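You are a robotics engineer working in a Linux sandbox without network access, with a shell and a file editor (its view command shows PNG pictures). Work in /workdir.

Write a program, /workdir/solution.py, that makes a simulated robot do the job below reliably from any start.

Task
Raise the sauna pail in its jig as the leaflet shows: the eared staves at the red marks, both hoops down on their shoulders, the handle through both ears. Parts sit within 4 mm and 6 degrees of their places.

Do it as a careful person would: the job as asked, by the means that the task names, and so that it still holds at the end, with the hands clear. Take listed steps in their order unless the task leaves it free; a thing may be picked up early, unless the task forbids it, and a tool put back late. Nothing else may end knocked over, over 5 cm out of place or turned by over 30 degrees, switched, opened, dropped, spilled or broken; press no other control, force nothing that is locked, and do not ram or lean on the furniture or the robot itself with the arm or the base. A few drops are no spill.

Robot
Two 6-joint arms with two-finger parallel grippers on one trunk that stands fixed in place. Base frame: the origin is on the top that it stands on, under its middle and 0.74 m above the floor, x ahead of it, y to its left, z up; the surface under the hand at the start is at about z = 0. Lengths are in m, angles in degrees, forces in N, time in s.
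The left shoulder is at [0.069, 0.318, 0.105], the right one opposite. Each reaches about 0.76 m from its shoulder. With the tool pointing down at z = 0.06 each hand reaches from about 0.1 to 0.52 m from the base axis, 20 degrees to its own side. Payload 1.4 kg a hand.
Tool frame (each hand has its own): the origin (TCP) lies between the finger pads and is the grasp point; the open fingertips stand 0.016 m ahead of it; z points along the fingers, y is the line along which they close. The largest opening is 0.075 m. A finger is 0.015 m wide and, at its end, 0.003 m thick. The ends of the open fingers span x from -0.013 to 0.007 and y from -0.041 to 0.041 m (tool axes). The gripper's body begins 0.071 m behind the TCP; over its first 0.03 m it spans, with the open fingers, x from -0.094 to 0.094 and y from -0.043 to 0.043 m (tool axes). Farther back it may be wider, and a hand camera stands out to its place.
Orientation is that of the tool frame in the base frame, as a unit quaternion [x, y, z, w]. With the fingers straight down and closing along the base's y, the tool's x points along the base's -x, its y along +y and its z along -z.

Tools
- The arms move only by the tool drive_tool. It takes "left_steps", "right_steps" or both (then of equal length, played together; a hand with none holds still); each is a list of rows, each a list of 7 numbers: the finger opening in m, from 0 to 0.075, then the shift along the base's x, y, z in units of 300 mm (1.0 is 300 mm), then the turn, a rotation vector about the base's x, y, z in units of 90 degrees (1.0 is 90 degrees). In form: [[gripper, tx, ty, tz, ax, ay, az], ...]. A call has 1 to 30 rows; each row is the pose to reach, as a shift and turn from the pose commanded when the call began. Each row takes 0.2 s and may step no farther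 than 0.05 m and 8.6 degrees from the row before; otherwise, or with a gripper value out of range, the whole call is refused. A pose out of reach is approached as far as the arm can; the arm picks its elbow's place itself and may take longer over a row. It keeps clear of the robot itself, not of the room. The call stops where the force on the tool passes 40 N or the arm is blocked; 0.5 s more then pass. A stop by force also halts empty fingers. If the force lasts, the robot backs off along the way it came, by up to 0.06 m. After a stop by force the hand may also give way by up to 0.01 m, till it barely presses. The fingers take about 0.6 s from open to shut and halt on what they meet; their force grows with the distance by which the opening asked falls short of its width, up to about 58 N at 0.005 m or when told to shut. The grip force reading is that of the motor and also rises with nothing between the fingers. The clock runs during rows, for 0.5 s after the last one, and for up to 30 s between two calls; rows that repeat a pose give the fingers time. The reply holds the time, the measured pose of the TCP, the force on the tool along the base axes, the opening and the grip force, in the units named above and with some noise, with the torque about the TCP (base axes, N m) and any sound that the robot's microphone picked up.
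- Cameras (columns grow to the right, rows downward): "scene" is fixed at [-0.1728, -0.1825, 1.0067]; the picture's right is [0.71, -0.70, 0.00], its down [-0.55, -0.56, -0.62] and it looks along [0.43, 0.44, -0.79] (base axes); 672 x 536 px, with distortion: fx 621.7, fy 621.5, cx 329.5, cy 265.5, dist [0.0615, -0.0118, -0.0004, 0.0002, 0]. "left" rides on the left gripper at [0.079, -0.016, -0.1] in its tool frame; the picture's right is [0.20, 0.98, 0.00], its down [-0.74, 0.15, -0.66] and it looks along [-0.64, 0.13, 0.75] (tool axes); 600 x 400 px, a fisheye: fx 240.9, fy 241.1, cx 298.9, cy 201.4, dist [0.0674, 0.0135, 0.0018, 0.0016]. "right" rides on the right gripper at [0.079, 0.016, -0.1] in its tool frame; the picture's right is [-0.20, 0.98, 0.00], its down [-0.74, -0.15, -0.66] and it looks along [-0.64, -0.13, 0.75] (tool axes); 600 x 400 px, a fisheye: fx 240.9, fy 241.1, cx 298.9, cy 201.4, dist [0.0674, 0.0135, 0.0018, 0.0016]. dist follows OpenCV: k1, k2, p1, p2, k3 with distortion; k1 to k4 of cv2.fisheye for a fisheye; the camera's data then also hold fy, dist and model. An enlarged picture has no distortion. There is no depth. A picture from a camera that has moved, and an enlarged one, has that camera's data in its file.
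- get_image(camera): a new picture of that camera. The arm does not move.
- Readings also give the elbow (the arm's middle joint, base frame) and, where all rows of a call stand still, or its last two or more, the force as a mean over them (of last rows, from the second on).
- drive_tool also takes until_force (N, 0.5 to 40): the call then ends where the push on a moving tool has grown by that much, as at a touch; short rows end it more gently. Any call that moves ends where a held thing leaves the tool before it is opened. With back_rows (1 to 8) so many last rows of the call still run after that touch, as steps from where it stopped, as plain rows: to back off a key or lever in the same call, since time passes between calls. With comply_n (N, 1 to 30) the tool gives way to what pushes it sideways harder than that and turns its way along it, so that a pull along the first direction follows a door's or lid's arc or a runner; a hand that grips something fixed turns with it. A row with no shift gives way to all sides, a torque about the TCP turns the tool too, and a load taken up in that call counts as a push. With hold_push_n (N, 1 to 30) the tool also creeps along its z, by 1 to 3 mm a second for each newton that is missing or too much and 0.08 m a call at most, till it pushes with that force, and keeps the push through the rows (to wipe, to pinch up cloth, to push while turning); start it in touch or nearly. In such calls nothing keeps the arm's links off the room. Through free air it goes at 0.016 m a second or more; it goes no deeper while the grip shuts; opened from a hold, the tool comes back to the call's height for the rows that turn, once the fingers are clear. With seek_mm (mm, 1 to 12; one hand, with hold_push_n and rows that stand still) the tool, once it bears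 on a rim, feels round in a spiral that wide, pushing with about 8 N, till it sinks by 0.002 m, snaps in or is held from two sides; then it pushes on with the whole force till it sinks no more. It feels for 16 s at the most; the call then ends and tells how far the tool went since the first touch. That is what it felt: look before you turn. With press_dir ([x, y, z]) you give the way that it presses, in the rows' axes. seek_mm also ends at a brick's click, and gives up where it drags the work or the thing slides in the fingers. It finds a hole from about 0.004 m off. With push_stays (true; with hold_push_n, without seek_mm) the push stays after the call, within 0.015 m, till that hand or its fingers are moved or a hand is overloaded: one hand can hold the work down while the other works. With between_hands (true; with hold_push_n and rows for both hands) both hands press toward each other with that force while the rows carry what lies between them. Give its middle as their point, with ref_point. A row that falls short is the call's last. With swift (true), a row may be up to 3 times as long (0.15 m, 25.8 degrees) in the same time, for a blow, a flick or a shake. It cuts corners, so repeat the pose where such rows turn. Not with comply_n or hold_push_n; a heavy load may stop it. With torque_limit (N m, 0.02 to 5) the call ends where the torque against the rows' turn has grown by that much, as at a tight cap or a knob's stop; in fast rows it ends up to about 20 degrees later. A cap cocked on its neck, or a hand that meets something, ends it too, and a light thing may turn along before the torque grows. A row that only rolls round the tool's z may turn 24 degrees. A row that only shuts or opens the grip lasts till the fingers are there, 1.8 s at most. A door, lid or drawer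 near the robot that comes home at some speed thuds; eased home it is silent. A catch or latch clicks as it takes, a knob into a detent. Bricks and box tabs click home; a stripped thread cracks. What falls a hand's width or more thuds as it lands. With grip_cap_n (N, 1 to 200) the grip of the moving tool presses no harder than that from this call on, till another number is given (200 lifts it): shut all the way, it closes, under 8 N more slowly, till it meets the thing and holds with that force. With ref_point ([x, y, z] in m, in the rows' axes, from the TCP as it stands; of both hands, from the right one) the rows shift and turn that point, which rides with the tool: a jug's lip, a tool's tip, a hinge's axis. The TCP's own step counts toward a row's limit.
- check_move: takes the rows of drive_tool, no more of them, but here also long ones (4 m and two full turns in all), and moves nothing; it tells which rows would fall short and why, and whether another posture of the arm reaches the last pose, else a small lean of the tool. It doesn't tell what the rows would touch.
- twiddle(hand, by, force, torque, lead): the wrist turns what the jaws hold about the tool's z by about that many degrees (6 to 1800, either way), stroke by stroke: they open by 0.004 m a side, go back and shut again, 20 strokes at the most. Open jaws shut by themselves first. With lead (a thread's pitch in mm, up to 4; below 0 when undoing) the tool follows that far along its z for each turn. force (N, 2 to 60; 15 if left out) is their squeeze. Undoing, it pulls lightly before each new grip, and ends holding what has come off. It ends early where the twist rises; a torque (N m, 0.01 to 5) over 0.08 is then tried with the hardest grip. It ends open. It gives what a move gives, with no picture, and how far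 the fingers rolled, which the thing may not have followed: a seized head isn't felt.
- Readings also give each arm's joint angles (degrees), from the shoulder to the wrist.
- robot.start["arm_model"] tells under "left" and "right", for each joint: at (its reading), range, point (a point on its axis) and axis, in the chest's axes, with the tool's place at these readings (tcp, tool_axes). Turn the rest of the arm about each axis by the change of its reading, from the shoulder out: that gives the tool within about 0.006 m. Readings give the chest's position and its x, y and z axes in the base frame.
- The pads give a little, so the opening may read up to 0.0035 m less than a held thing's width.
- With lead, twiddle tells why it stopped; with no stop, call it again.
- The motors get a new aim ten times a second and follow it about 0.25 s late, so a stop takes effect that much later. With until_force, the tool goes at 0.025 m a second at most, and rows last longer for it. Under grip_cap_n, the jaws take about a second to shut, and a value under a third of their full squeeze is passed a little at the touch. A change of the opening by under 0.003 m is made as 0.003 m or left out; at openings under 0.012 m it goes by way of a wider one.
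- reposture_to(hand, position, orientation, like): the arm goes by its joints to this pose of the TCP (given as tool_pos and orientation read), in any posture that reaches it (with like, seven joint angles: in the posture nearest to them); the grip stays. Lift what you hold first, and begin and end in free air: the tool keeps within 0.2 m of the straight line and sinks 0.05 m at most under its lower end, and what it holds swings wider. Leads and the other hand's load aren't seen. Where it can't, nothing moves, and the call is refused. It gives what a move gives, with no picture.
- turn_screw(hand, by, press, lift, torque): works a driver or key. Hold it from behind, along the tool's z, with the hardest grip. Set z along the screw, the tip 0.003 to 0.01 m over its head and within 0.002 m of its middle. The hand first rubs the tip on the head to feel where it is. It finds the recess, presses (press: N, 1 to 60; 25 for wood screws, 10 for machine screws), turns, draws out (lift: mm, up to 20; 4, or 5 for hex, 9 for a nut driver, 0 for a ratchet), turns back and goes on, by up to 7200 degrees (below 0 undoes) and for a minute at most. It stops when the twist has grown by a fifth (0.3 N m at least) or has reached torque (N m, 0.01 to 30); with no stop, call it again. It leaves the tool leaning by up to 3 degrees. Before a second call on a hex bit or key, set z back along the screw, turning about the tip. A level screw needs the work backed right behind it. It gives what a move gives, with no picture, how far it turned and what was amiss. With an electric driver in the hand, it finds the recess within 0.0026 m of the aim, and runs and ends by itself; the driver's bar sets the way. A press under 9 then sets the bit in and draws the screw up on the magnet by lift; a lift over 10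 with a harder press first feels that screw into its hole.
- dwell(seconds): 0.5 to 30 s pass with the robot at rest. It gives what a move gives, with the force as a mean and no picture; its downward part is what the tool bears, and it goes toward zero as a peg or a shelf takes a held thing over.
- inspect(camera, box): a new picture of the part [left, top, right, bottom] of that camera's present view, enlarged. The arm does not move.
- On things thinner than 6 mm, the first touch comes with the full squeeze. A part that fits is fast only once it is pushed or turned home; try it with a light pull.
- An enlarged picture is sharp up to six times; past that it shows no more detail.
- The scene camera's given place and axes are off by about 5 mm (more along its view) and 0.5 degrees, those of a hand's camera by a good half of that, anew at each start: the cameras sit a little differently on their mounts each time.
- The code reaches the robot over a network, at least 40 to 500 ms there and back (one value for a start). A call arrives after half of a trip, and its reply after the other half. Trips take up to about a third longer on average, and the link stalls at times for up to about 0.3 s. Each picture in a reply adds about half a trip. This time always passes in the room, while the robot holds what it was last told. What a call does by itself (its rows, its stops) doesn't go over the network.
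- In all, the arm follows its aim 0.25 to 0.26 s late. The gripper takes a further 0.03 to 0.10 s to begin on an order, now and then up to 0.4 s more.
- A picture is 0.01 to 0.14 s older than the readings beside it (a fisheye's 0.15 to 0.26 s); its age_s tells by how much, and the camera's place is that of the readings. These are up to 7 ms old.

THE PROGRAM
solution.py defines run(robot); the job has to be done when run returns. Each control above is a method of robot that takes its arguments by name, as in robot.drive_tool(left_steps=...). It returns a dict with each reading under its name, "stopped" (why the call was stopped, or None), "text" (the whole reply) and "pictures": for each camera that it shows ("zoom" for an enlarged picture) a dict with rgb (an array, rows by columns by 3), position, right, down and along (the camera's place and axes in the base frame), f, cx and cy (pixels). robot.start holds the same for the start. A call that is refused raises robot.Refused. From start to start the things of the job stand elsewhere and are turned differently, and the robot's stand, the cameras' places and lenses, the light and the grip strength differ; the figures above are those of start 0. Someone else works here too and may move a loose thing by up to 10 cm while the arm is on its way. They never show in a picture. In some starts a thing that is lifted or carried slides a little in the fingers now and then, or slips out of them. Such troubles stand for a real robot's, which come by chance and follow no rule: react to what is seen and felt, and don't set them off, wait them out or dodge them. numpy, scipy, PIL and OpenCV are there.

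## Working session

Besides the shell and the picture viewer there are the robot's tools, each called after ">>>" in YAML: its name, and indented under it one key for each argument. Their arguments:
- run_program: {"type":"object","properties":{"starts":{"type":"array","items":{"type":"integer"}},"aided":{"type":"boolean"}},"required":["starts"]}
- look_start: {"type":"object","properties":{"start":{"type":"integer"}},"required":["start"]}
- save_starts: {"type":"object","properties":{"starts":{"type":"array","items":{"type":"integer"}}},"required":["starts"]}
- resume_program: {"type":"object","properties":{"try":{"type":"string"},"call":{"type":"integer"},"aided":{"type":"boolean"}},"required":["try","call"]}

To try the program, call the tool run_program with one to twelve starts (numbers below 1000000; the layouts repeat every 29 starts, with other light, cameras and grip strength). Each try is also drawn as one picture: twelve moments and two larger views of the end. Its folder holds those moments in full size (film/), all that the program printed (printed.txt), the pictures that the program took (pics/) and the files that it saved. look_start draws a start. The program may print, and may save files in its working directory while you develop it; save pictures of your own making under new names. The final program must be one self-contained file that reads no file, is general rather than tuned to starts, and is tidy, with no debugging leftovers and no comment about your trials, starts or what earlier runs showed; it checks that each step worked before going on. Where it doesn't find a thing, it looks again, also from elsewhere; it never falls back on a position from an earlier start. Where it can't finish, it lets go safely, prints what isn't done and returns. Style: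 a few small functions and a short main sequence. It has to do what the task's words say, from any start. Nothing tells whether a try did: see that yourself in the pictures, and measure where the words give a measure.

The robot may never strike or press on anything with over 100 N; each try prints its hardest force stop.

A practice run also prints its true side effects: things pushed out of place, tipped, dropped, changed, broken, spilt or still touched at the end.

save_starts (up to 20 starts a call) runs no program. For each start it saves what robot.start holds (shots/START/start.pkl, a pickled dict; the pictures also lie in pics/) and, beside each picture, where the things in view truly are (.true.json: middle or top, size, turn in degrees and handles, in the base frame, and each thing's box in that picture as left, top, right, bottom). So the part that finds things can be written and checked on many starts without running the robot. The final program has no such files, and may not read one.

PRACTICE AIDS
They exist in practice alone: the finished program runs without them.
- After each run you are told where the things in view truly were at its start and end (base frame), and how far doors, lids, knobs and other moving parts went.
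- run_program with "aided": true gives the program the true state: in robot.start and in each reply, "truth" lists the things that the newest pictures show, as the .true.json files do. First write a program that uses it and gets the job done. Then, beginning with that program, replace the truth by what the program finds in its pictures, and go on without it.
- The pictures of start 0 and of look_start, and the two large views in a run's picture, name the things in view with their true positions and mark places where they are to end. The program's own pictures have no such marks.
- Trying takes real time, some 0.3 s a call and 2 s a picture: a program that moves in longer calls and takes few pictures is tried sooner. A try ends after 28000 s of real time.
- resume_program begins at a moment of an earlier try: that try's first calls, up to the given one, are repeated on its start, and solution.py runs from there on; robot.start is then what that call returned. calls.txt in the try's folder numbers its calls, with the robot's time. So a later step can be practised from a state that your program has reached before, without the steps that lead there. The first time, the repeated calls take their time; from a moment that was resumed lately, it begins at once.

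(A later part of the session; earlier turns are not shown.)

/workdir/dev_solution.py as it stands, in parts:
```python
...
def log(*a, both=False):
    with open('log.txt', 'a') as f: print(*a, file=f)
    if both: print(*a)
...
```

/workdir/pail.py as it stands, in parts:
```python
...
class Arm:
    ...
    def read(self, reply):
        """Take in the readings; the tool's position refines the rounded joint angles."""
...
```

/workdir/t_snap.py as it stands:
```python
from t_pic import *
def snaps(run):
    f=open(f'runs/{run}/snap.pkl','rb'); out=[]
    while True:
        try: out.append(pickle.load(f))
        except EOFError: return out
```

```bash
cd /workdir; cat src/a_geo.py src/b_models.py src/c_vision.py src/f_find.py
```

```text
"""Raise the sauna pail in its jig with the left arm.

Lengths are in mm and angles in degrees. Poses are 4x4 matrices in the jig's frame: the origin
lies under the jig's middle and the red marks lie on the y axis. Models of the parts are fitted
to the edges in the hand camera's pictures; the same fits keep the arm's own errors calibrated.
"""
import contextlib
import functools
import itertools

import cv2
import numpy as np
from numpy.linalg import inv, norm
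from scipy.ndimage import gaussian_filter1d
from scipy.spatial import ConvexHull
from scipy.spatial.transform import Rotation

RNG = np.random.default_rng(0)


class Trouble(Exception):
    """A step that could not be done."""


def require(condition, complaint):
    if not condition:
        raise Trouble(complaint)


# ---------------------------------------------------------------- poses

def frame(x=0, y=0, z=0, rx=0, ry=0, rz=0):
    """The pose with this position and rotation vector."""
    pose = np.eye(4)
    pose[:3, :3] = cv2.Rodrigues(np.radians([rx, ry, rz]))[0]
    pose[:3, 3] = x, y, z
    return pose


def offset(a, b):
    """The shift and the rotation vector that lead from pose b to pose a."""
    turn = cv2.Rodrigues(a[:3, :3] @ b[:3, :3].T)[0].ravel()
    return np.r_[a[:3, 3] - b[:3, 3], np.degrees(turn)]


def moved(pose, step):
    """The pose after a shift and a turn about its own origin, both in the outer axes."""
    result = frame(0, 0, 0, *step[3:]) @ pose
    result[:3, 3] = pose[:3, 3] + step[:3]
    return result


def near(pose, goal, distance, angle):
    miss = offset(pose, goal)
    return norm(miss[:3]) < distance and norm(miss[3:]) < angle


def raised(pose, height):
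    return frame(z=height) @ pose


def apply(pose, points):
    return points @ pose[:3, :3].T + pose[:3, 3]


def unit(vectors):
    return vectors / (norm(vectors, axis=-1, keepdims=True) + 1e-12)


# ---------------------------------------------------------------- shapes

def trace(points, closed=True, radius=0, spacing=4):
    """Samples along a polyline, as rows of position, direction and radius (for a rod's outline)."""
    points = np.array(points, float)
    ends = np.roll(points, -1, axis=0) if closed else points[1:]
    rows = []
    for a, b in zip(points, ends):
        count = int(norm(b - a) / spacing) + 1
        rows += [[*(a + (b - a) * (i + 0.5) / count), *unit(b - a), radius] for i in range(count)]
    return np.array(rows)


def arc(radius, z, count=120, start=0, end=360):
    angles = np.radians(np.linspace(start, end, count, endpoint=end - start < 360))
    return np.c_[radius * np.cos(angles), radius * np.sin(angles), np.full(count, z)]


def circle(radius, z):
    return trace(arc(radius, z, max(24, int(radius * 1.6))))


def decagon(apothem, z):
    return arc(apothem / np.cos(np.radians(18)), z, 10)


def rectangle(x0, x1, y0, y1, z):
    return np.array([(x0, y0, z), (x1, y0, z), (x1, y1, z), (x0, y1, z)], float)


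def box(x0, x1, y0, y1, z0, z1):
    return rectangle(x0, x1, y0, y1, z0), rectangle(x0, x1, y0, y1, z1)


def ring(inner, outer, z0, z1):
    """A ring as a list of convex blocks."""
    return [[np.r_[arc(inner + 0.4, z, 2, a, a + 15), arc(outer, z, 2, a + 15, a)] for z in (z0, z1)]
            for a in range(0, 360, 15)]


class Part:
    """A rigid thing: convex blocks (each a lower and an upper outline) and the edges that show."""

    def __init__(self, name, blocks, edges=(), pose=np.eye(4)):
        self.name, self.pose = name, pose
        self.edges = np.vstack([np.zeros((0, 7)), *edges])
        hulls = [np.unique(ConvexHull(np.vstack(b)).equations.round(4), axis=0) for b in blocks]
        self.planes = np.array([np.resize(h, (max(map(len, hulls)), 4)) for h in hulls])
        lines = [line for block in blocks for line in (*block, *zip(*block))]
        wire = np.vstack([np.r_[trace(line, len(line) > 2)[:, :3], line] for line in lines])
        self.wire = wire[np.unique((wire / 2.5).round(), axis=0, return_index=True)[1]]
        self.middle, self.half = (wire.max(0) + wire.min(0)) / 2, np.ptp(wire, axis=0) / 2

    def distance(self, points, limit):
        """The least distance of these points (in the part's frame) from the part, up to a limit."""
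        points = points[(abs(points - self.middle) < self.half + limit).all(1)]
        return (self.planes[..., :3] @ points.T + self.planes[..., 3:]).max(1).min(initial=limit)

    def hides(self, eye, points):
        """Which of the points (in the part's frame) the part hides from the eye."""
        height = self.planes[..., :3] @ eye[:, None] + self.planes[..., 3:] + 0.3
        slope = self.planes[..., :3] @ (points - eye).T + 1e-9
        entry = np.where(slope < 0, -height / slope, 0).max(1)
        leave = np.where(slope > 0, -height / slope, 1).min(1)
        return ((entry > 0) & (entry < np.minimum(leave, 1))).any(0)


def gap(a, pose_a, b, pose_b, limit):
    """The clearance between two parts, up to a limit."""
    a_in_b = inv(pose_b) @ pose_a
    if (abs(apply(a_in_b, a.middle) - b.middle) > b.half + abs(a_in_b[:3, :3]) @ a.half + limit).any():
        return limit
    return min(b.distance(apply(a_in_b, a.wire), limit), a.distance(apply(inv(a_in_b), b.wire), limit))


# ---------------------------------------------------------------- the kit and the hand

FLOOR, PLATFORM, RIM = 12, 22, 28          # the jig's groove floor, middle and ring
INSIDE, STAVE_TOP, HOLE = 66, 125, 168.5   # a stave's inner face, top and ear hole
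ON_TABLE = (5, 5, 1, 0.3, 0.3, 4)          # the spread of a first guess at a level thing's pose
CRADLE = (140, -415, 27)                   # where the cradle holds the handle's near end
SLOTS = [(x, y) for y in (170, -170) for x in (-74, -22, 30, 82, 134)]
MOUNT = frame(79, -16.4, -100.8)
MOUNT[:3, :3] = [[0.2037, -0.7380, -0.6433], [0.9790, 0.1535, 0.1339], [0, -0.6571, 0.7538]]


class Piece(Part):
    """A part of the pail, with its width in the fingers, how loosely it lies and how it may be turned."""

    def __init__(self, name, blocks, edges, width, spread, turns=(), pose=np.eye(4)):
        super().__init__(name, blocks, edges, pose)
        self.width, self.spread, self.turns = width, spread, turns


def make_jig():
    """The jig with its two racks and the handle's cradle."""
    blocks = [box(-99.9, 99.9, -99.9, 99.9, 0, FLOOR - 0.6), (decagon(65.6, 0), decagon(65.6, PLATFORM)),
              *ring(82.5, 96, 0, RIM), box(125, 155, -384, -266, 0, 19)]
    edges = [trace(blocks[0][1]), trace(blocks[1][1]), circle(96, RIM), circle(83.55, RIM)]
    edges += [trace(rectangle(-16, 16, 84.5 * s, 94.65 * s, RIM)) for s in (1, -1)]
    for y in (170, -170):
        blocks.append(box(-98, 158, y - 35, y + 35, 0, RIM))
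        edges.append(trace(blocks[-1][1]))
    edges += [trace(rectangle(x - 8.3, x + 8.3, y - 26.3, y + 26.3, RIM)) for x, y in SLOTS]
    return Part("jig", blocks, edges)


def make_leaflet():
    face = [(0, -210, 0), (0, 210, 0), (140, 210, 270), (140, -210, 270)]
    tent = rectangle(0, 200, -210, 210, 0), rectangle(140, 144, -210, 210, 270)
    return Part("leaflet", [tent], [trace(face)])


def in_rack(slot):
    return frame(SLOTS[slot][0] + 7.4, SLOTS[slot][1], 6.2, rz=180)


def make_stave(eared, pose):
    """The origin is the middle of the foot's inner edge; x points out of the pail."""
    def outline(radius, z, inner=INSIDE):
        flat = [(inner, 0.321 * inner, z), (inner, -0.321 * inner, z)]
        return np.r_[arc(radius, z, 7, -17.83, 17.83), flat] - (INSIDE, 0, 0)
    steps = [(80.8, 2, 32), (77.7, 32, 92), (74.2, 92, 122.5)]
    blocks = [(outline(r, z0), outline(r, z1)) for r, z0, z1 in steps]
    blocks += [(outline(78.8, 0, INSIDE + 2), blocks[0][0]), (blocks[2][1], outline(72, STAVE_TOP))]
    edges = [trace(cut[:7], False) for block in blocks[:3] for cut in block]
    edges += [trace([low[i], high[i]], False) for low, high in blocks[:3] for i in (0, 6, 7, 8)]
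    edges += [trace(blocks[0][0][7:], False), trace(blocks[4][1])]
    edges += [trace(cut[side], False, spacing=1) for cut in (blocks[3][0], blocks[4][1]) for side in ([6, 7], [8, 0])]
    if eared:
        head = [(0, -16, STAVE_TOP), *[(0, y, 174 + z) for z, y, _ in arc(16, 0, 11, -90, 90)], (0, 16, STAVE_TOP)]
        blocks.append((np.array(head), np.add(head, (7, 0, 0))))
        edges += [trace(face[side], False) for face in blocks[-1] for side in (slice(2), slice(-2, None))]
        edges += [trace([(x, y, HOLE + z) for y, z, _ in arc(7.65, 0, 24)]) for x in (0, 7)]
    return Piece("eared stave" if eared else "plain stave", blocks, edges, 8, (1.1, 0.3, 0.3, 0.05, 0.2, 0.6), pose=pose)


def make_bottom():
    blocks = [(decagon(65.6, 0), decagon(65.6, 11.5)), (arc(11.2, 11.5, 12), arc(11.2, 48.5, 12))]
    edges = [trace(blocks[0][0]), trace(blocks[0][1])]
    edges += [trace([(0, 0, 13), (0, 0, 46)], False, r, spacing=2) for r in (10.7, -10.7)]
    return Piece("bottom", blocks, edges, 22, ON_TABLE, range(0, 36, 6))


def make_hoop(name, inner, height):
    edges = [circle(r, z) for r in (inner, inner + 1.8) for z in (0, height)]
    hoop = Piece(name, ring(inner, inner + 1.8, 0, height), edges, 2, (5, 5, 1, 0.3, 0.3, 0.01), [0])
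    hoop.inner, hoop.height = inner, height
    return hoop


def make_handle():
    """The origin is the middle of the near end; the rod runs along y."""
    cuts = [arc(radius, y, 16)[:, [0, 2, 1]] for y, radius in ((0, 5.1), (2, 7), (178, 7), (180, 5.1))]
    edges = [trace([(0, 2, 0), (0, 178, 0)], False, r, spacing=2) for r in (7, -7)]
    edges += [trace(cut, spacing=1.5) for cut in cuts]
    return Piece("handle", list(zip(cuts, cuts[1:])), edges, 14, (3, 3, 1, 0.3, 0.01, 2), range(-15, 16, 3))


@functools.cache
def make_hand(opening):
    """The gripper and its camera in the tool's frame."""
    profile = [(16, -8, 5, 3), (1, -21, 5, 5.2), (-14, -33, 5, 8.6), (-26, -50, 5, 13.4),
               (-40, -94, 6, 19.5), (-65, -96, 8, 22)]
    blocks = [box(-96, 8, -43, 43, -101, -65), box(-80, -8, -36, 36, -200, -101),
              box(66, 106, -36, 4, -124, -81), box(-15, 70, -26, -6, -135, -108)]
    edges = []
    for side in (1, -1):
        y = opening / 2
        cuts = [rectangle(x0, x1, side * y, side * (y + thick), z) for z, x0, x1, thick in profile]
        blocks += zip(cuts, cuts[1:])
        outer = [(4.45, 4.59, 13), (4.51, 6.56, 2), (4.46, 8.79, -10), (4.84, 14.63, -25), (4.94, 21.95, -43)]
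        inner = [(-13.58, 1.62, 12), (-21.49, 1.62, 3), (-27.32, 1.62, -6), (-33.44, 1.62, -15)]
        edges += [trace(np.add(line, (0, y, 0)) * (1, side, 1), False) for line in (outer, inner)]
    return Part("hand", blocks, edges)


# ---------------------------------------------------------------- pictures

class View:
    """A picture and its lens. Points and edges are given in the camera's frame.

    Whoever takes the picture sets world and tool: the jig's and the left tool's pose in that frame.
    """

    def __init__(self, picture):
        self.fisheye = picture.get("model") == "fisheye"
        self.bend = picture.get("dist", [0])[:4 if self.fisheye else 2]
        self.focal = np.array([picture["f"], picture.get("fy", picture["f"])])
        self.centre = np.array([picture["cx"], picture["cy"]])
        self.stated = frame(*np.multiply(picture["position"], 1000))
        self.stated[:3, :3] = np.transpose([picture[k] for k in ("right", "down", "along")])
        self.world = self.tool = inv(self.stated)
        self.image = cv2.GaussianBlur(picture["rgb"].astype(np.float32) + 25, (0, 0), 0.7)

    def project(self, points):
        flat = points[..., :2] / np.maximum(points[..., 2:], 1)
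        radius = norm(flat, axis=-1, keepdims=True) + 1e-9
        angle = np.arctan(radius) if self.fisheye else np.minimum(radius, 1.2)
        stretch = np.polyval([*self.bend[::-1], 1], angle ** 2)
        return flat / radius * angle * stretch * self.focal + self.centre

    def inside(self, pixels):
        framed = ((pixels > 4) & (pixels < np.subtract(self.image.shape[1::-1], 5))).all(-1)
        return framed & (norm(pixels - self.centre, axis=-1) < (285 if self.fisheye else np.inf))

    def outline(self, edges, pose):
        """The points, pixels and pixel normals of a part's edge samples."""
        points, along = apply(pose, edges[:, :3]), edges[:, 3:6] @ pose[:3, :3].T
        points = points + edges[:, 6:] * unit(np.cross(along, points))
        pixels = self.project(points)
        return points, pixels, unit(self.project(points + 0.1 * along) - pixels)[:, ::-1] * (1, -1)

    def contrast(self, pixels, normals, reach):
        """The colour contrast across each edge sample, in half-pixel steps to either side."""
        steps = np.arange(-reach - 1, reach + 1.1, 0.5)[:, None, None]
        beside = np.array([-1.5, 0, 1.5])[:, None] * (normals[:, ::-1] * (1, -1))[:, None, None]
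        grid = pixels[:, None, None] + steps * normals[:, None, None] + beside
        grid = grid.reshape(len(pixels), -1, 2).astype(np.float32)
        colour = cv2.remap(self.image, grid, None, cv2.INTER_LINEAR, borderMode=cv2.BORDER_REPLICATE)
        colour = colour.reshape(len(pixels), -1, 3, 3).mean(2)
        return norm((colour[:, 2:] - colour[:, :-2]) / colour.mean(1, keepdims=True), axis=2)

    def visible(self, edges, pose, scenery):
        """The edge samples that none of the scenery (pairs of part and pose) hides."""
        points, pixels, _ = self.outline(edges, pose)
        shown = self.inside(pixels) & (points[:, 2] > 10)
        for part, place in scenery:
            back = inv(place)
            shown[shown] = ~part.hides(back[:3, 3], apply(back, points[shown]))
        return edges[shown]


def best_shift(contrast, slopes):
    """The change of parameters, of unit spread, that lays the edges on most contrast."""
    _, sizes, axes = np.linalg.svd(slopes, full_matrices=False)
    axes = axes[:6]
    slopes = slopes @ axes.T
    mean, cov = np.zeros(len(axes)), np.eye(len(axes))
    for _ in range(6):
        tries = RNG.multivariate_normal(mean, cov, 1500)
        blur = np.median(np.sqrt(np.sum(slopes @ cov * slopes, axis=1)))
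        soft = gaussian_filter1d(np.minimum(contrast, 0.2), max(1, blur / 2), axis=1)
        index = np.clip(2 * tries @ slopes.T + soft.shape[1] / 2, 0, soft.shape[1] - 1).astype(int)
        score = soft[np.arange(len(soft)), index].mean(1) - 0.0003 * np.sum(tries ** 2, axis=1)
        best = tries[np.argsort(-score)[:40]]
        mean, cov = best.mean(0), 1.3 * np.cov(best.T)
    return mean @ axes


def nearest_edges(contrast, reach):
    """How far off the nearest clear edge lies from each sample, and whether there is one."""
    steps = np.arange(-reach, reach + 0.1, 0.5)
    before, here, after = contrast[:, :-2], contrast[:, 1:-1], contrast[:, 2:]
    peaks = (here > after) & (here >= before) & (here > 0.03)
    score = peaks * np.minimum(here, 0.15) * np.exp(-(steps / reach) ** 2)
    between = 0.25 * (before - after) / np.minimum(before - 2 * here + after, -1e-9)
    return (steps + between)[np.arange(len(score)), score.argmax(1)], peaks.any(1)


def fit(view, part, place, cov, scenery, fewest=15):
    """Fit parameters, of prior covariance cov, on which the part's pose place(parameters) depends.

    Returns the parameters, their covariance and the share of the part's edges that were found.
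    """
    root = np.linalg.cholesky(cov)
    eye = np.eye(len(cov))
    guess = np.zeros(len(cov))
    for scale, reach in [(1, 0), (0.5, 0), (0.25, 0), (0, 3), (0, 2), (0, 2)]:
        pose = place(root @ guess)
        edges = view.visible(part.edges, pose, scenery(pose))
        if len(edges) < fewest:
            return root @ guess, cov, 0
        edges = RNG.permutation(edges)[:400 if scale else 1000]
        _, pixels, normals = view.outline(edges, pose)
        shifted = [view.outline(edges, place(root @ (guess + 0.01 * e)))[1] for e in eye]
        slopes = 100 * np.sum((shifted - pixels) * normals, axis=2).T
        spread = scale * np.median(norm(slopes, axis=1))
        if spread > 1:
            contrast = view.contrast(pixels, normals, min(60, int(3 * spread) + 3))
            guess += scale * best_shift(contrast, scale * slopes)
        elif reach:
            misses, found = nearest_edges(view.contrast(pixels, normals, reach), reach)
            step = 0 * guess
            for _ in range(6):
                weights = found / (1 + (4 * (misses - slopes @ step) / reach) ** 2) * 16 / np.sqrt(len(edges))
                information = eye + slopes.T * weights @ slopes
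                step = np.linalg.solve(information, slopes.T * weights @ misses - guess)
            guess += step
    share = np.mean(found & (abs(misses - slopes @ step) < 0.7))
    return root @ guess, root @ inv(information) @ root.T, share


def scan(view, part, spots, attitudes, count=3):
    """The likeliest poses of a part that lies at one of the spots in one of the attitudes."""
    across, down = (cv2.Sobel(np.log(view.image), cv2.CV_32F, *d) / 8 for d in ((1, 0), (0, 1)))
    angles = np.arange(12) * np.pi / 12
    maps = np.array([norm(across * np.cos(a) + down * np.sin(a), axis=2) for a in angles])
    maps = np.clip(maps - 2 * np.roll(maps, 6, axis=0), 0, 0.08)
    maps = np.array([cv2.GaussianBlur(cv2.dilate(m, np.ones((3, 3))), (0, 0), 1) for m in maps])
    spots = spots[view.inside(view.project(apply(view.world, spots)))]
    spots, which = np.tile(spots, (len(attitudes), 1)), np.repeat(range(len(attitudes)), len(spots))
    scores = np.zeros(len(spots))
    for i, edge in enumerate(RNG.permutation(part.edges)[:150]):
        if i % 15 == 14:
            keep = np.argsort(-scores)[:max(2000, len(scores) // 3)]
            spots, which, scores = spots[keep], which[keep], scores[keep]
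        edges = np.array([[*apply(pose, edge[:3]), *pose[:3, :3] @ edge[3:6], edge[6]] for pose in attitudes])[which]
        edges[:, :3] += spots
        _, pixels, normals = view.outline(edges, view.world)
        seen = view.inside(pixels)
        column, row = pixels[seen].round().astype(int).T
        scores[seen] += maps[np.round(np.arctan2(*normals[seen].T[::-1]) * 12 / np.pi).astype(int) % 12, row, column]
    poses = []
    while scores.any() and len(poses) < count:
        best = scores.argmax()
        poses.append(frame(*spots[best]) @ attitudes[which[best]])
        scores[norm(spots - spots[best], axis=1) < 30] = 0
    return poses


# ---------------------------------------------------------------- finding things

TABLE_VIEWS = [(-30, -270, 250, 28, -20), (-100, 250, 250, 20, 0), (0, -260, 250, 28, -60),
               (60, 200, 250, 28, 0), (-180, -320, 250, 28, 30), (-120, 320, 250, 28, -30)]
PAIL_VIEWS = [(-20, -160, 220, 40, 60), (-20, 160, 220, 40, -40)]
HANDLE_VIEW = (-100, -10, 260, 40, -20)
SHOWING = (-140, -160, 260, 50, 80)                       # turns a held stave's face to the scene camera
SLANTS = [frame(rz=turn) @ frame(y=-80, rx=tilt) @ frame(y=80) for turn in range(0, 360, 20) for tilt in (9, 15, 21, 28)]


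def grid(middle, reach, spacing=4):
    steps = np.arange(-reach, reach, spacing)
    return np.array([(x, y, 0) for x in steps for y in steps], float) + middle


def turned(angles):
    return [frame(rz=angle) for angle in angles]


def search(cell, part, spots, attitudes, spread=ON_TABLE):
    """The best fit of a part in the last picture: the share of its edges found, and its pose."""
    guesses = scan(cell.view, part, spots, attitudes)
    return best_of(cell.measure(part, guess, spread, len(part.edges) / 3) for guess in guesses)


def find_station(cell):
    """Find the jig and the leaflet in the scene picture; if the arm is in the way, raise and swing it."""
    arm, leaflet, parts = cell.arm, make_leaflet(), cell.parts
    for swing in (0, -35, 70, 0):
        cell.view, cell.parts = cell.picture("scene"), []
        cell.view.tool = cell.view.world @ arm.pose()
        share, pose = search(cell, cell.jig, grid(arm.pivots[0] * (1, 1, 0) + (350, 0, 0), 350, 5), turned(range(-8, 9, 4)))
        leaflet_share, leaflet.pose = search(cell, leaflet, grid(pose[:3, 3] + (400, 0, 0), 280, 5), turned(range(-12, 13, 3)))
        cell.parts = parts
        if min(share, leaflet_share) > 0.48:
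            break
        arm.line(reachable(arm, looking(arm, *arm.pose()[:2, 3], 250, 25)))
        arm.follow(np.linspace(arm.q, arm.q + (swing, 0, 0, 0, 0, 0), 20))
    else:
        raise Trouble("the jig and its leaflet were not found")
    arm.base, leaflet.pose, cell.scene.world = inv(pose), inv(pose) @ leaflet.pose, cell.view.world @ pose
    cell.shoulder.pose = arm.base @ frame(*arm.pivots[0])
    cell.parts.append(leaflet)


def calibrate_arm(cell):
    """Look at the jig and at the fingers in several postures, then round the table."""
    seen = 0
    for viewpoint in ((), (-70, 0, 250, 25, 0), (-30, -40, 250, 25, -80), (-30, 40, 250, 25, 80)):
        seen += cell.look(*viewpoint)
        cell.calibrate(cell.hand, lambda z: inv(cell.arm.mount(z)))
    require(seen > 1, "the hand camera does not find the jig")
    for viewpoint in TABLE_VIEWS[:2]:
        cell.look(*viewpoint)
        for piece in (cell.bottom, *cell.hoops, cell.handle):
            if piece not in cell.parts:
                spot(cell, piece)


def spot(cell, piece):
    """Search the last picture for a loose piece, and note it if it is there."""
    spots = grid(CRADLE, 60, 3) if piece is cell.handle else grid((0, 0, 0), 550)
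    share, pose = search(cell, piece, spots, turned(piece.turns), piece.spread)
    if share > (0.5 if piece in cell.hoops else FOUND):
        piece.pose = pose
        cell.parts.append(piece)


def spot_fallen(cell, hoop):
    """Search scene pictures for a fallen hoop, which may lie on a rack or lean on something."""
    spots = grid(hoop.pose[:3, 3] * (1, 1, 0), 200)
    spots, hoop.spread = spots[norm(spots, axis=1) > 110], (4, 4, 4, 2, 2, 0.01)
    for viewpoint in sorted(TABLE_VIEWS[:2], key=lambda place: place[1] * hoop.pose[1, 3]):
        cell.look(*viewpoint)
        cell.align(cell.picture("scene"), cell.scene.world, cell.jig, SCENE_PLAY)
        for attitudes, tilt in (([frame(), frame(z=RIM)], 0.3), (SLANTS, 2)):
            share, pose = search(cell, hoop, spots, attitudes, (4, 4, 1, tilt, tilt, 0.01))
            if share > FOUND:
                hoop.pose = pose
                return cell.parts.append(hoop)


def find(cell, piece):
    """Look for a piece from one place after another, first near where it last was."""
    for viewpoint in sorted(TABLE_VIEWS, key=lambda place: norm(place[:3] - piece.pose[:3, 3])):
        if piece not in cell.parts:
            cell.look(*viewpoint)
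            spot(cell, piece)
    require(piece in cell.parts, f"the {piece.name} was not found")


def confirm(cell, piece, least):
    """Look at a piece again; if it ought to show and does not, forget its place."""
    cell.look()
    first = cell.measure(piece, piece.pose, piece.spread, 70)
    share, pose = best_of([first, cell.measure(piece, first[1], piece.spread, 70)])
    if share > least:
        piece.pose = pose
    elif share:
        cell.parts.remove(piece)
        raise Trouble(f"the {piece.name} is not where it was")


def sightings(cell, piece, spread, guesses, viewpoints=((), *PAIL_VIEWS, HANDLE_VIEW)):
    """The poses at which the hand's and the scene camera find a piece, from one viewpoint after another."""
    for viewpoint in viewpoints:
        for picture in (lambda: cell.look(*viewpoint), lambda: cell.overview(guesses[0][:3, 3])):
            if picture() and cell.locate(piece, spread, 0.45, guesses):
                yield piece.pose
```

```bash
cd /workdir; cat src/z_dev.py; cat x_snap.py; cat t_hr.py; cat t_thr.py; ls runs | tail -30
```

```text
# ================================================================ development harness
import os, pickle, time, traceback, json
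np.set_printoptions(precision=2, suppress=True, linewidth=220)
CFG = json.load(open('/workdir/cfg.json'))
class Rec:
    def __init__(s, robot, n=0): s.r, s.start, s.Refused, s.n, s.truth, s.t = robot, robot.start, robot.Refused, n, None, 0
    def __getattr__(s, name):
        f = getattr(s.r, name)
        def g(**k):
            o = f(**k); s.n += 1
            if o.get('truth'): s.truth = o['truth']
            if 'reach' in o['text'] or o.get('stopped') or 'hear' in o['text'] or 'sound' in o['text']:
                log('   !!', s.n, o.get('stopped'), [l for l in o['text'].split('\n') if 'reach' in l or 'hear' in l or 'sound' in l], both=True)
            return o
        return g
def log(*a, both=False):
    with open('log.txt', 'a') as f: print(*a, file=f)
    if both: print(*a)
_near = near
def near(pose, goal, d, a):
    r = _near(pose, goal, d, a); log('   near', r, offset(inv(goal) @ pose, np.eye(4)), d, a); return r
_require = require
def require(c, text):
    if not c: log(f'   TROUBLE at call {REC.n}:', text, both=True)
    _require(c, text)
_carried = carried
def carried(cell):
    g = cell.grip; r = _carried(cell)
    if g is not cell.grip and cell.held: log(f'   SLID at call {REC.n}', cell.held.name, offset(cell.grip @ inv(g), np.eye(4)), both=True)
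    return r
_set = Cell.set_fingers
def set_fingers(s, o):
    _set(s, o)
    if o == 0: log('   width', s.arm.width)
Cell.set_fingers = set_fingers
REC = None; COUNT = [0]
_view_init = View.__init__
def view_init(s, p):
    _view_init(s, p); s.rgb = p['rgb']; s.n = REC.n; s.ov = None
View.__init__ = view_init
_fit = fit
def fit(view, part, place, cov, scenery, *a):
    r = _fit(view, part, place, cov, scenery, *a)
    pose = place(r[0]); e = view.visible(part.edges, pose, scenery(pose))
    if CFG.get('verbose', 1) and (part.name != 'jig' or len(e)): log(f'   [{view.n}] {part.name} {r[2]:.2f} n{len(e)}', r[0] if len(r[0]) < 7 else offset(inv(pose), inv(place(0 * r[0]))))
    if CFG.get('overlay', 1):
        if view.ov is None: view.ov = cv2.resize(view.rgb[:, :, ::-1], None, fx=2, fy=2, interpolation=cv2.INTER_CUBIC)
        if len(e):
            for p in view.outline(e, pose)[1]:
                cv2.circle(view.ov, tuple(np.round((p * 2 + .5) * 16).astype(int)), 11, (0, 0, 255) if r[2] < FOUND else (255, 255, 0) if part.name == 'jig' else (0, 255, 0), -1, cv2.LINE_AA, 4)
        os.makedirs('ov', exist_ok=True); cv2.imwrite(f'ov/{view.n:04d}.jpg', view.ov)
    if CFG.get('keep'):
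        os.makedirs('fits', exist_ok=True); COUNT[0] += 1
        pickle.dump(dict(n=view.n, name=part.name, pose=pose, prior=place(0 * r[0]), share=r[2], scenery=[(p.name, m) for p, m in scenery(pose)], width=REC.cell.arm.width), open(f'fits/{COUNT[0]:04d}.pkl', 'wb'))
        if not os.path.exists(f'fits/v{view.n:04d}.png'): cv2.imwrite(f'fits/v{view.n:04d}.png', view.rgb[:, :, ::-1])
    return r
_settle = Arm.settle
def settle(s, *a, **k):
    n = REC.n; r = _settle(s, *a, **k)
    if CFG.get('verbose', 1): log(f'   settle {r:.2f} in {REC.n - n}')
    return r
Arm.settle = settle
SERVO = []
_follow = Arm.follow
def follow(s, path, *a, **k):
    q0, m0, lead = s.q.copy(), s.motor.copy(), s.lead.copy(); drive = s.drive; got = []
    s.drive = lambda aims, **o: (got.append(np.array(aims)), drive(aims, **o))
    try: _follow(s, path, *a, **k)
    finally: del s.drive
    SERVO.append(dict(n=REC.n, q0=q0, m0=m0, lead=lead, path=path, aims=got[0], q=s.q.copy(), m=s.motor.copy(), force=s.force, held=REC.cell.held and REC.cell.held.name))
Arm.follow = follow
_route = route
def route(a, b, free):
    t = time.time(); r = _route(a, b, free)
    if CFG.get('verbose', 1): log(f'   route {len(r)} rows {time.time() - t:.1f}s')
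    return r
def zoom(cell, name, point, size=100):
    v = cell.view; C = inv(v.world); u = v.project(apply(inv(C), np.array([point], float)))[0]
    u = np.clip(u, size / 2, (600 - size / 2, 400 - size / 2))
    p = cell.robot.inspect(camera='left', box=[int(u[0] - size / 2), int(u[1] - size / 2), int(u[0] + size / 2), int(u[1] + size / 2)])['pictures']['zoom']
    z = View(p); rel = inv(v.stated) @ z.stated; rel[:3, 3] = 0
    os.makedirs('zoom', exist_ok=True); cv2.imwrite(f'zoom/{name}.png', p['rgb'][:, :, ::-1])
    pickle.dump((p, C @ rel, cell.arm.pose(), {q.name + str(i): q.pose for i, q in enumerate(cell.parts)}, cell.held and cell.held.pose), open(f'zoom/{name}.pkl', 'wb'))
if CFG.get('extra'): exec(open(CFG['extra']).read())
def dump(cell):
    parts = {id(p): p for p in [*cell.parts, *cell.staves, cell.hand]}
    d = dict(cell.__dict__); d.pop('robot'); d.pop('view', None); sc = d.pop('scene'); d['scene_'] = {k: v for k, v in sc.__dict__.items() if k not in ('image', 'rgb', 'ov')}; d.pop('ears'); a = dict(cell.arm.__dict__); a.pop('robot'); d['arm'] = a
    enc = lambda v: ('P', id(v)) if isinstance(v, Part) else [enc(x) for x in v] if isinstance(v, list) else v
    for v in [*d.values(), *cell.hoops]:
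        if isinstance(v, Part): parts[id(v)] = v
    return {k: enc(v) for k, v in d.items()}, {k: dict(p.__dict__) for k, p in parts.items()}
def restore(d, parts, robot):
    P = {}
    for k, v in parts.items(): P[k] = Part.__new__(Part); P[k].__dict__.update(v)
    dec = lambda v: P[v[1]] if isinstance(v, tuple) and v[0] == 'P' else [dec(x) for x in v] if isinstance(v, list) else v
    cell = Cell.__new__(Cell); cell.__dict__.update({k: dec(v) for k, v in d.items()}); cell.robot = robot
    cell.__dict__.setdefault('fallen', None); cell.__dict__.setdefault('play', LOOSE)
    cell.ears = {-1: cell.staves[9], 1: cell.staves[4]}
    a = Arm.__new__(Arm); a.__dict__.update(d['arm']); a.robot = robot; cell.arm = a
    if 'scene_' in d: cell.scene = View.__new__(View); cell.scene.__dict__.update(d['scene_'])
    elif robot: cell.scene = View(robot.get_image(camera='scene')['pictures']['scene']); cell.scene.world = cell.scene.world @ inv(a.base)
    return cell
def run(robot):
    global REC
    REC = Rec(robot); first = 0
    if CFG.get('resume'):
        first, REC.n, d, parts = pickle.load(open(CFG['resume'], 'rb')); cell = restore(d, parts, REC)
    else: cell = Cell(REC)
    REC.cell = cell; t0 = time.time(); marks = []
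    try:
        for k, (name, *step) in enumerate(STEPS[:CFG.get('stop', 99)]):
            if k < first: continue
            pickle.dump((k, REC.n, *dump(cell)), open(f'ck{k:02d}.pkl', 'wb'))
            log(f'== {k} {name}: call {REC.n}, {time.time() - t0:.0f}s'); marks.append(f'{k}:{REC.n}')
            if not persist(cell, *step): log('NOT DONE', name, both=True); pickle.dump((k, REC.n, *dump(cell)), open('ckfail.pkl', 'wb')); persist(cell, put_back); break
        pickle.dump((k + 1, REC.n, *dump(cell)), open(f'ck{k + 1:02d}.pkl', 'wb')); log(f'== end: call {REC.n}, {time.time() - t0:.0f}s cpu {time.process_time():.0f}', *marks, both=True)
    except Exception:
        log('call', REC.n, traceback.format_exc()[-900:], both=True)
    pickle.dump(SERVO, open('servo.pkl', 'wb'))
SNAP = []
_measure = Cell.measure
def measure(s, part, guess, spread, fewest=15):
    r = _measure(s, part, guess, spread, fewest)
    al = [*s.staves, s.bottom, *s.hoops, s.handle]
    if part in al:
        SNAP.append(dict(n=s.view.n, part=al.index(part), held=s.held is part, guess=guess, spread=spread, r=r, world=s.view.world, tool=s.view.tool, width=s.arm.width,
                         poses=[p.pose for p in al], there=[p in s.parts for p in al], grip=s.grip, fisheye=s.view.fisheye))
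        pickle.dump(SNAP[-1], open('snap.pkl', 'ab'))
    return r
Cell.measure = measure
from t_sl import *
ref='041_start18'; run='040_start18'; P=pics(run); E=[e for e in snaps(ref) if e['part']==13 and e['held']]
def replay(seed,verbose=True):
    S.RNG=np.random.default_rng(seed)
    c=load(f'runs/{ref}/ck17.pkl'); h=c.handle
    aligned(c,P[707]); [S.locate_ear(c,s) for s in c.ears]
    c.parts.remove(h); c.held=h; h.pose=E[0]['r'][1]; c.hand=make_hand(12.5)
    wide=view_of(P[736]); aligned(c,P[737])
    c.align(wide,wide.world@inv(c.arm.base),c.jig,(10,10,10,3,3,3))
    for n,side in ((737,-1),(743,-1),(791,1),(802,1)):
        ok=aligned(c,P[n]); c.view.tool=inv(c.arm.mount()); ear=c.ears[side]; p0=h.pose
        a=c.locate(h,(3,1,.05,.01,.02,1.5)); d0=offset(inv(p0)@h.pose,np.eye(4))
        close=view_of(P[n+1]); b=c.align(close,close.world@wide.stated@wide.world,ear,(.1,.1,.1,.6,.6,.3))
        R=[c.measure(h,h.pose,(.3,.3,1.6*k,.01,k,.5)) for k in (.6,2.5)]
        tip=lambda p:offset(c.arm.pose()@p@TIP,ear_line(c))[:3]
        print(n,ok,a,d0,'ear',b,*['| %.2f %s'%(s,tip(p)) for s,p in R])
        s,p=best_of(R)
        if s>.45: h.pose=p
        c.locate(c.ears[1],(.1,1.5,.3,.7,.05,.3),.55)
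if __name__=='__main__':
    S.fit=S._fit
    for k in range(4): replay(k); print()
from t_sl import *
import glob
rows=[]
for f in sorted(glob.glob('runs/0[34][1567]_*/snap.pkl')):
    run=f.split('/')[1]
    if run<'035': continue
    E=[e for e in snaps(run) if e['part']==13 and e['held'] and not e['fisheye']]
    for a,b in zip(E[::2],E[1::2]):
        out=[]
        for e in (a,b):
            H=inv(e['world'])@e['tool']@e['r'][1]; h1=apply(e['poses'][9],np.array([3.5,0,HOLE])); h2=apply(e['poses'][4],np.array([3.5,0,HOLE]))
            tip=(H@TIP)[:3,3]; out.append((e['r'][0],norm(apply(inv(H),h1)[::2]),tip))
        second=out[0][2][1]>0; d=norm((out[0][2]-out[1][2])[::2])
        rows.append((second,out[0][0],out[1][0],out[0][1],out[1][1],d))
        if d>1.2 or out[0][0]<.52 or (second and out[0][1]>2): print(run,a['n'],'2nd' if second else '1st','share %.2f %.2f'%(out[0][0],out[1][0]),'off hole %.1f %.1f'%(out[0][1],out[1][1]) if second else '','tips differ %.1f'%d)
R=np.array(rows)
for k in (0,1):
    r=R[R[:,0]==k]; print(k,len(r),'share',np.percentile(r[:,1],[0,5,25,50]),'off',np.percentile(r[:,3],[50,90,99,100]))
036_start51
036_start52
036_start53
037_start54
037_start55
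037_start56
037_start57
037_start58
037_start59
037_start60
037_start61
037_start62
038_start61
039_start68
040_start15
040_start16
040_start18
040_start20
040_start21
040_start23
040_start24
040_start25
040_start26
040_start30
040_start33
040_start42
041_start18
041_start20
041_start33
041_start42
```

```bash
cd /workdir; cat t_sl.py; timeout 500 python3 t_hr.py; timeout 200 python3 t_thr.py
```

```text
from t_snap import *
def setup(run,c,e,P):
    al=[*c.staves,c.bottom,*c.hoops,c.handle]
    for p,pose,there in zip(al,e['poses'],e['there']):
        p.pose=pose
        if there and p not in c.parts: c.parts.append(p)
        if not there and p in c.parts: c.parts.remove(p)
    c.held=al[e['part']] if e['held'] else None; c.hand=make_hand(round(e['width'],1))
    c.view=view_of(P[e['n']]); c.view.world,c.view.tool=e['world'],e['tool']; return al[e['part']]
if __name__=='__main__':
  out=[]
  for s in map(int,sys.argv[1:]):
    run=f'031_start{s}'; P=pics(run); c=load(f'runs/{run}/ck02.pkl'); seen={}; base={}
    for e in snaps(run):
        if e['held'] and e['part']<10 and e['fisheye'] and e['r'][0]>0:
            seen[e['part']]=seen.get(e['part'],0)+1
            if seen[e['part']]>3: continue
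            p=setup(run,c,e,P); tool=inv(e['world'])@e['tool']
            if seen[e['part']]==1: base[e['part']]=e['r'][1]; first=e['grip']; continue
            g=base[e['part']]
            st=c.measure(p,g,(.4,.3,.4,.5,.15,.4),100)
            sl=[c.measure(p,inv(tool)@raised(tool@g,-d),(3,.3,3,.5,3,.4),100) for d in (0,6,12)]
            b=best_of(sl); o=lambda m:offset(m@inv(g),np.eye(4))
            print(s,e['n'],[q[1] for q in STAVES if q[0]==e['part']][0],'steady %.2f'%st[0],'slid %.2f'%b[0],o(b[1]),'| run',o(e['r'][1]),flush=True)
737 True True [ 0.28 -1.81  0.18 -0.08  0.    0.14] ear True | 0.74 [  0.66 -92.32  -0.69] | 0.75 [  0.67 -92.32  -0.7 ]
743 True True [-0.15  1.67 -0.08 -0.26 -0.    0.46] ear True | 0.77 [ -0.7  -79.17  -0.45] | 0.77 [ -0.7  -79.17  -0.45]
791 True True [ 0.08 -0.26  0.04 -0.29 -0.    0.5 ] ear True | 0.64 [ 1.89 54.42 -0.39] | 0.44 [-5.73 54.05 13.19]
802 True True [-0.09  0.73 -0.04  0.33  0.01 -0.57] ear False | 0.33 [11.74 61.76 -5.44] | 0.35 [ 6.12 61.07  6.33]

737 True True [ 0.29 -1.81  0.18 -0.09  0.    0.15] ear True | 0.75 [  0.72 -92.33  -0.68] | 0.76 [  0.73 -92.34  -0.69]
743 True True [-0.17  1.68 -0.09 -0.28 -0.    0.48] ear True | 0.75 [ -0.7  -79.18  -0.42] | 0.75 [ -0.7  -79.17  -0.42]
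791 True True [ 0.09 -0.24  0.05 -0.31 -0.    0.54] ear True | 0.63 [ 1.89 54.51 -0.39] | 0.44 [-3.78 54.1  13.93]
802 True True [-0.16  0.55 -0.08  0.32  0.01 -0.56] ear False | 0.30 [11.7  61.68 -5.45] | 0.33 [ 6.1  61.    6.26]

737 True True [ 0.27 -1.81  0.17 -0.08  0.    0.14] ear True | 0.75 [  0.57 -92.32  -0.64] | 0.75 [  0.58 -92.33  -0.64]
743 True True [-0.21  1.59 -0.11 -0.26 -0.    0.45] ear True | 0.75 [ -0.63 -79.24  -0.41] | 0.76 [ -0.63 -79.24  -0.41]
791 True True [ 0.06 -0.21  0.03 -0.29 -0.    0.51] ear True | 0.62 [ 1.97 54.43 -0.36] | 0.44 [-6.73 54.07 12.88]
802 True True [-0.12  0.68 -0.06  0.33  0.01 -0.57] ear False | 0.32 [11.8  61.71 -5.38] | 0.35 [ 6.18 61.03  6.3 ]

737 True True [ 0.3  -1.81  0.19 -0.09  0.    0.16] ear True | 0.75 [  0.56 -92.32  -0.71] | 0.76 [  0.56 -92.33  -0.72]
743 True True [-0.14  1.59 -0.08 -0.24 -0.    0.42] ear True | 0.75 [ -0.67 -79.26  -0.49] | 0.75 [ -0.67 -79.26  -0.49]
791 True True [ 0.08 -0.29  0.05 -0.26 -0.    0.45] ear True | 0.63 [ 1.88 54.28 -0.29] | 0.44 [-3.8  53.88 14.01]
802 True True [-0.11  1.01 -0.05  0.33  0.01 -0.58] ear False | 0.33 [11.8  61.84 -5.06] | 0.34 [11.91 61.89 -5.82]

035_start31 648 2nd share 0.63 0.31 off hole 0.8 4.0 tips differ 15.0
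035_start31 664 2nd share 0.62 0.28 off hole 0.4 4.2 tips differ 15.1
035_start40 616 2nd share 0.63 0.25 off hole 0.7 7.3 tips differ 25.8
035_start40 622 2nd share 0.66 0.22 off hole 0.9 2.8 tips differ 15.2
035_start51 696 2nd share 0.78 0.29 off hole 0.8 4.6 tips differ 15.6
035_start51 699 2nd share 0.79 0.29 off hole 0.7 4.5 tips differ 14.3
036_start47 626 2nd share 0.82 0.36 off hole 1.2 3.4 tips differ 12.9
036_start47 629 2nd share 0.65 0.28 off hole 0.2 3.7 tips differ 15.2
036_start51 612 2nd share 0.80 0.32 off hole 1.3 4.4 tips differ 14.9
036_start52 628 2nd share 0.70 0.28 off hole 0.8 5.4 tips differ 18.2
036_start52 633 2nd share 0.82 0.29 off hole 0.6 5.0 tips differ 16.4
037_start61 889 2nd share 0.67 0.25 off hole 0.6 3.9 tips differ 15.8
037_start61 899 2nd share 0.64 0.31 off hole 0.2 3.6 tips differ 13.8
037_start62 588 1st share 0.55 0.32  tips differ 4.7
037_start62 596 1st share 0.59 0.25  tips differ 3.5
041_start18 650 2nd share 0.75 0.38 off hole 1.1 4.7 tips differ 15.3
041_start18 655 2nd share 0.61 0.41 off hole 0.8 4.2 tips differ 15.0
041_start20 724 2nd share 0.79 0.80 off hole 0.2 0.3 tips differ 1.6
041_start33 640 1st share 0.46 0.49  tips differ 0.0
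0 78 share [0.46 0.59 0.74 0.82] off [0.99 4.56 7.43 8.42]
1 62 share [0.55 0.61 0.65 0.71] off [0.62 1.2  1.46 1.52]
```

```bash
cd /workdir; python3 - <<'E'
import re,glob,numpy as np
# ear shares in enlarged right pictures (followed by handle fits in the same picture)
out=[]
for f in sorted(glob.glob('runs/0[34]*_start*/log.txt')):
    if f<'runs/033': continue
    L=open(f).read().split('== 17')
    if len(L)<2: continue
    L=L[1].split('== 18')[0].split('\n')
    for i,l in enumerate(L[:-2]):
        m=re.match(r'\s+\[(\d+)\] eared stave ([\d.]+)',l); n=re.match(r'\s+\[(\d+)\] handle ([\d.]+)',L[i+1])
        if m and n and m[1]==n[1]: out.append((float(m[2]),float(n[2]),f.split('/')[1],m[1]))
out.sort(); print(len(out)); print(*out[:14],sep='\n')
E
```

```text
140
(0.37, 0.68, '035_start31', '790')
(0.47, 0.65, '035_start31', '786')
(0.49, 0.46, '041_start33', '640')
(0.5, 0.62, '035_start31', '664')
(0.51, 0.77, '036_start53', '592')
(0.52, 0.88, '036_start49', '567')
(0.53, 0.74, '036_start49', '558')
(0.53, 0.74, '037_start55', '604')
(0.53, 0.9, '036_start47', '571')
(0.53, 0.93, '037_start57', '650')
(0.54, 0.71, '035_start31', '601')
(0.55, 0.88, '036_start38', '595')
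(0.55, 0.93, '037_start60', '634')
(0.56, 0.55, '037_start58', '663')
```

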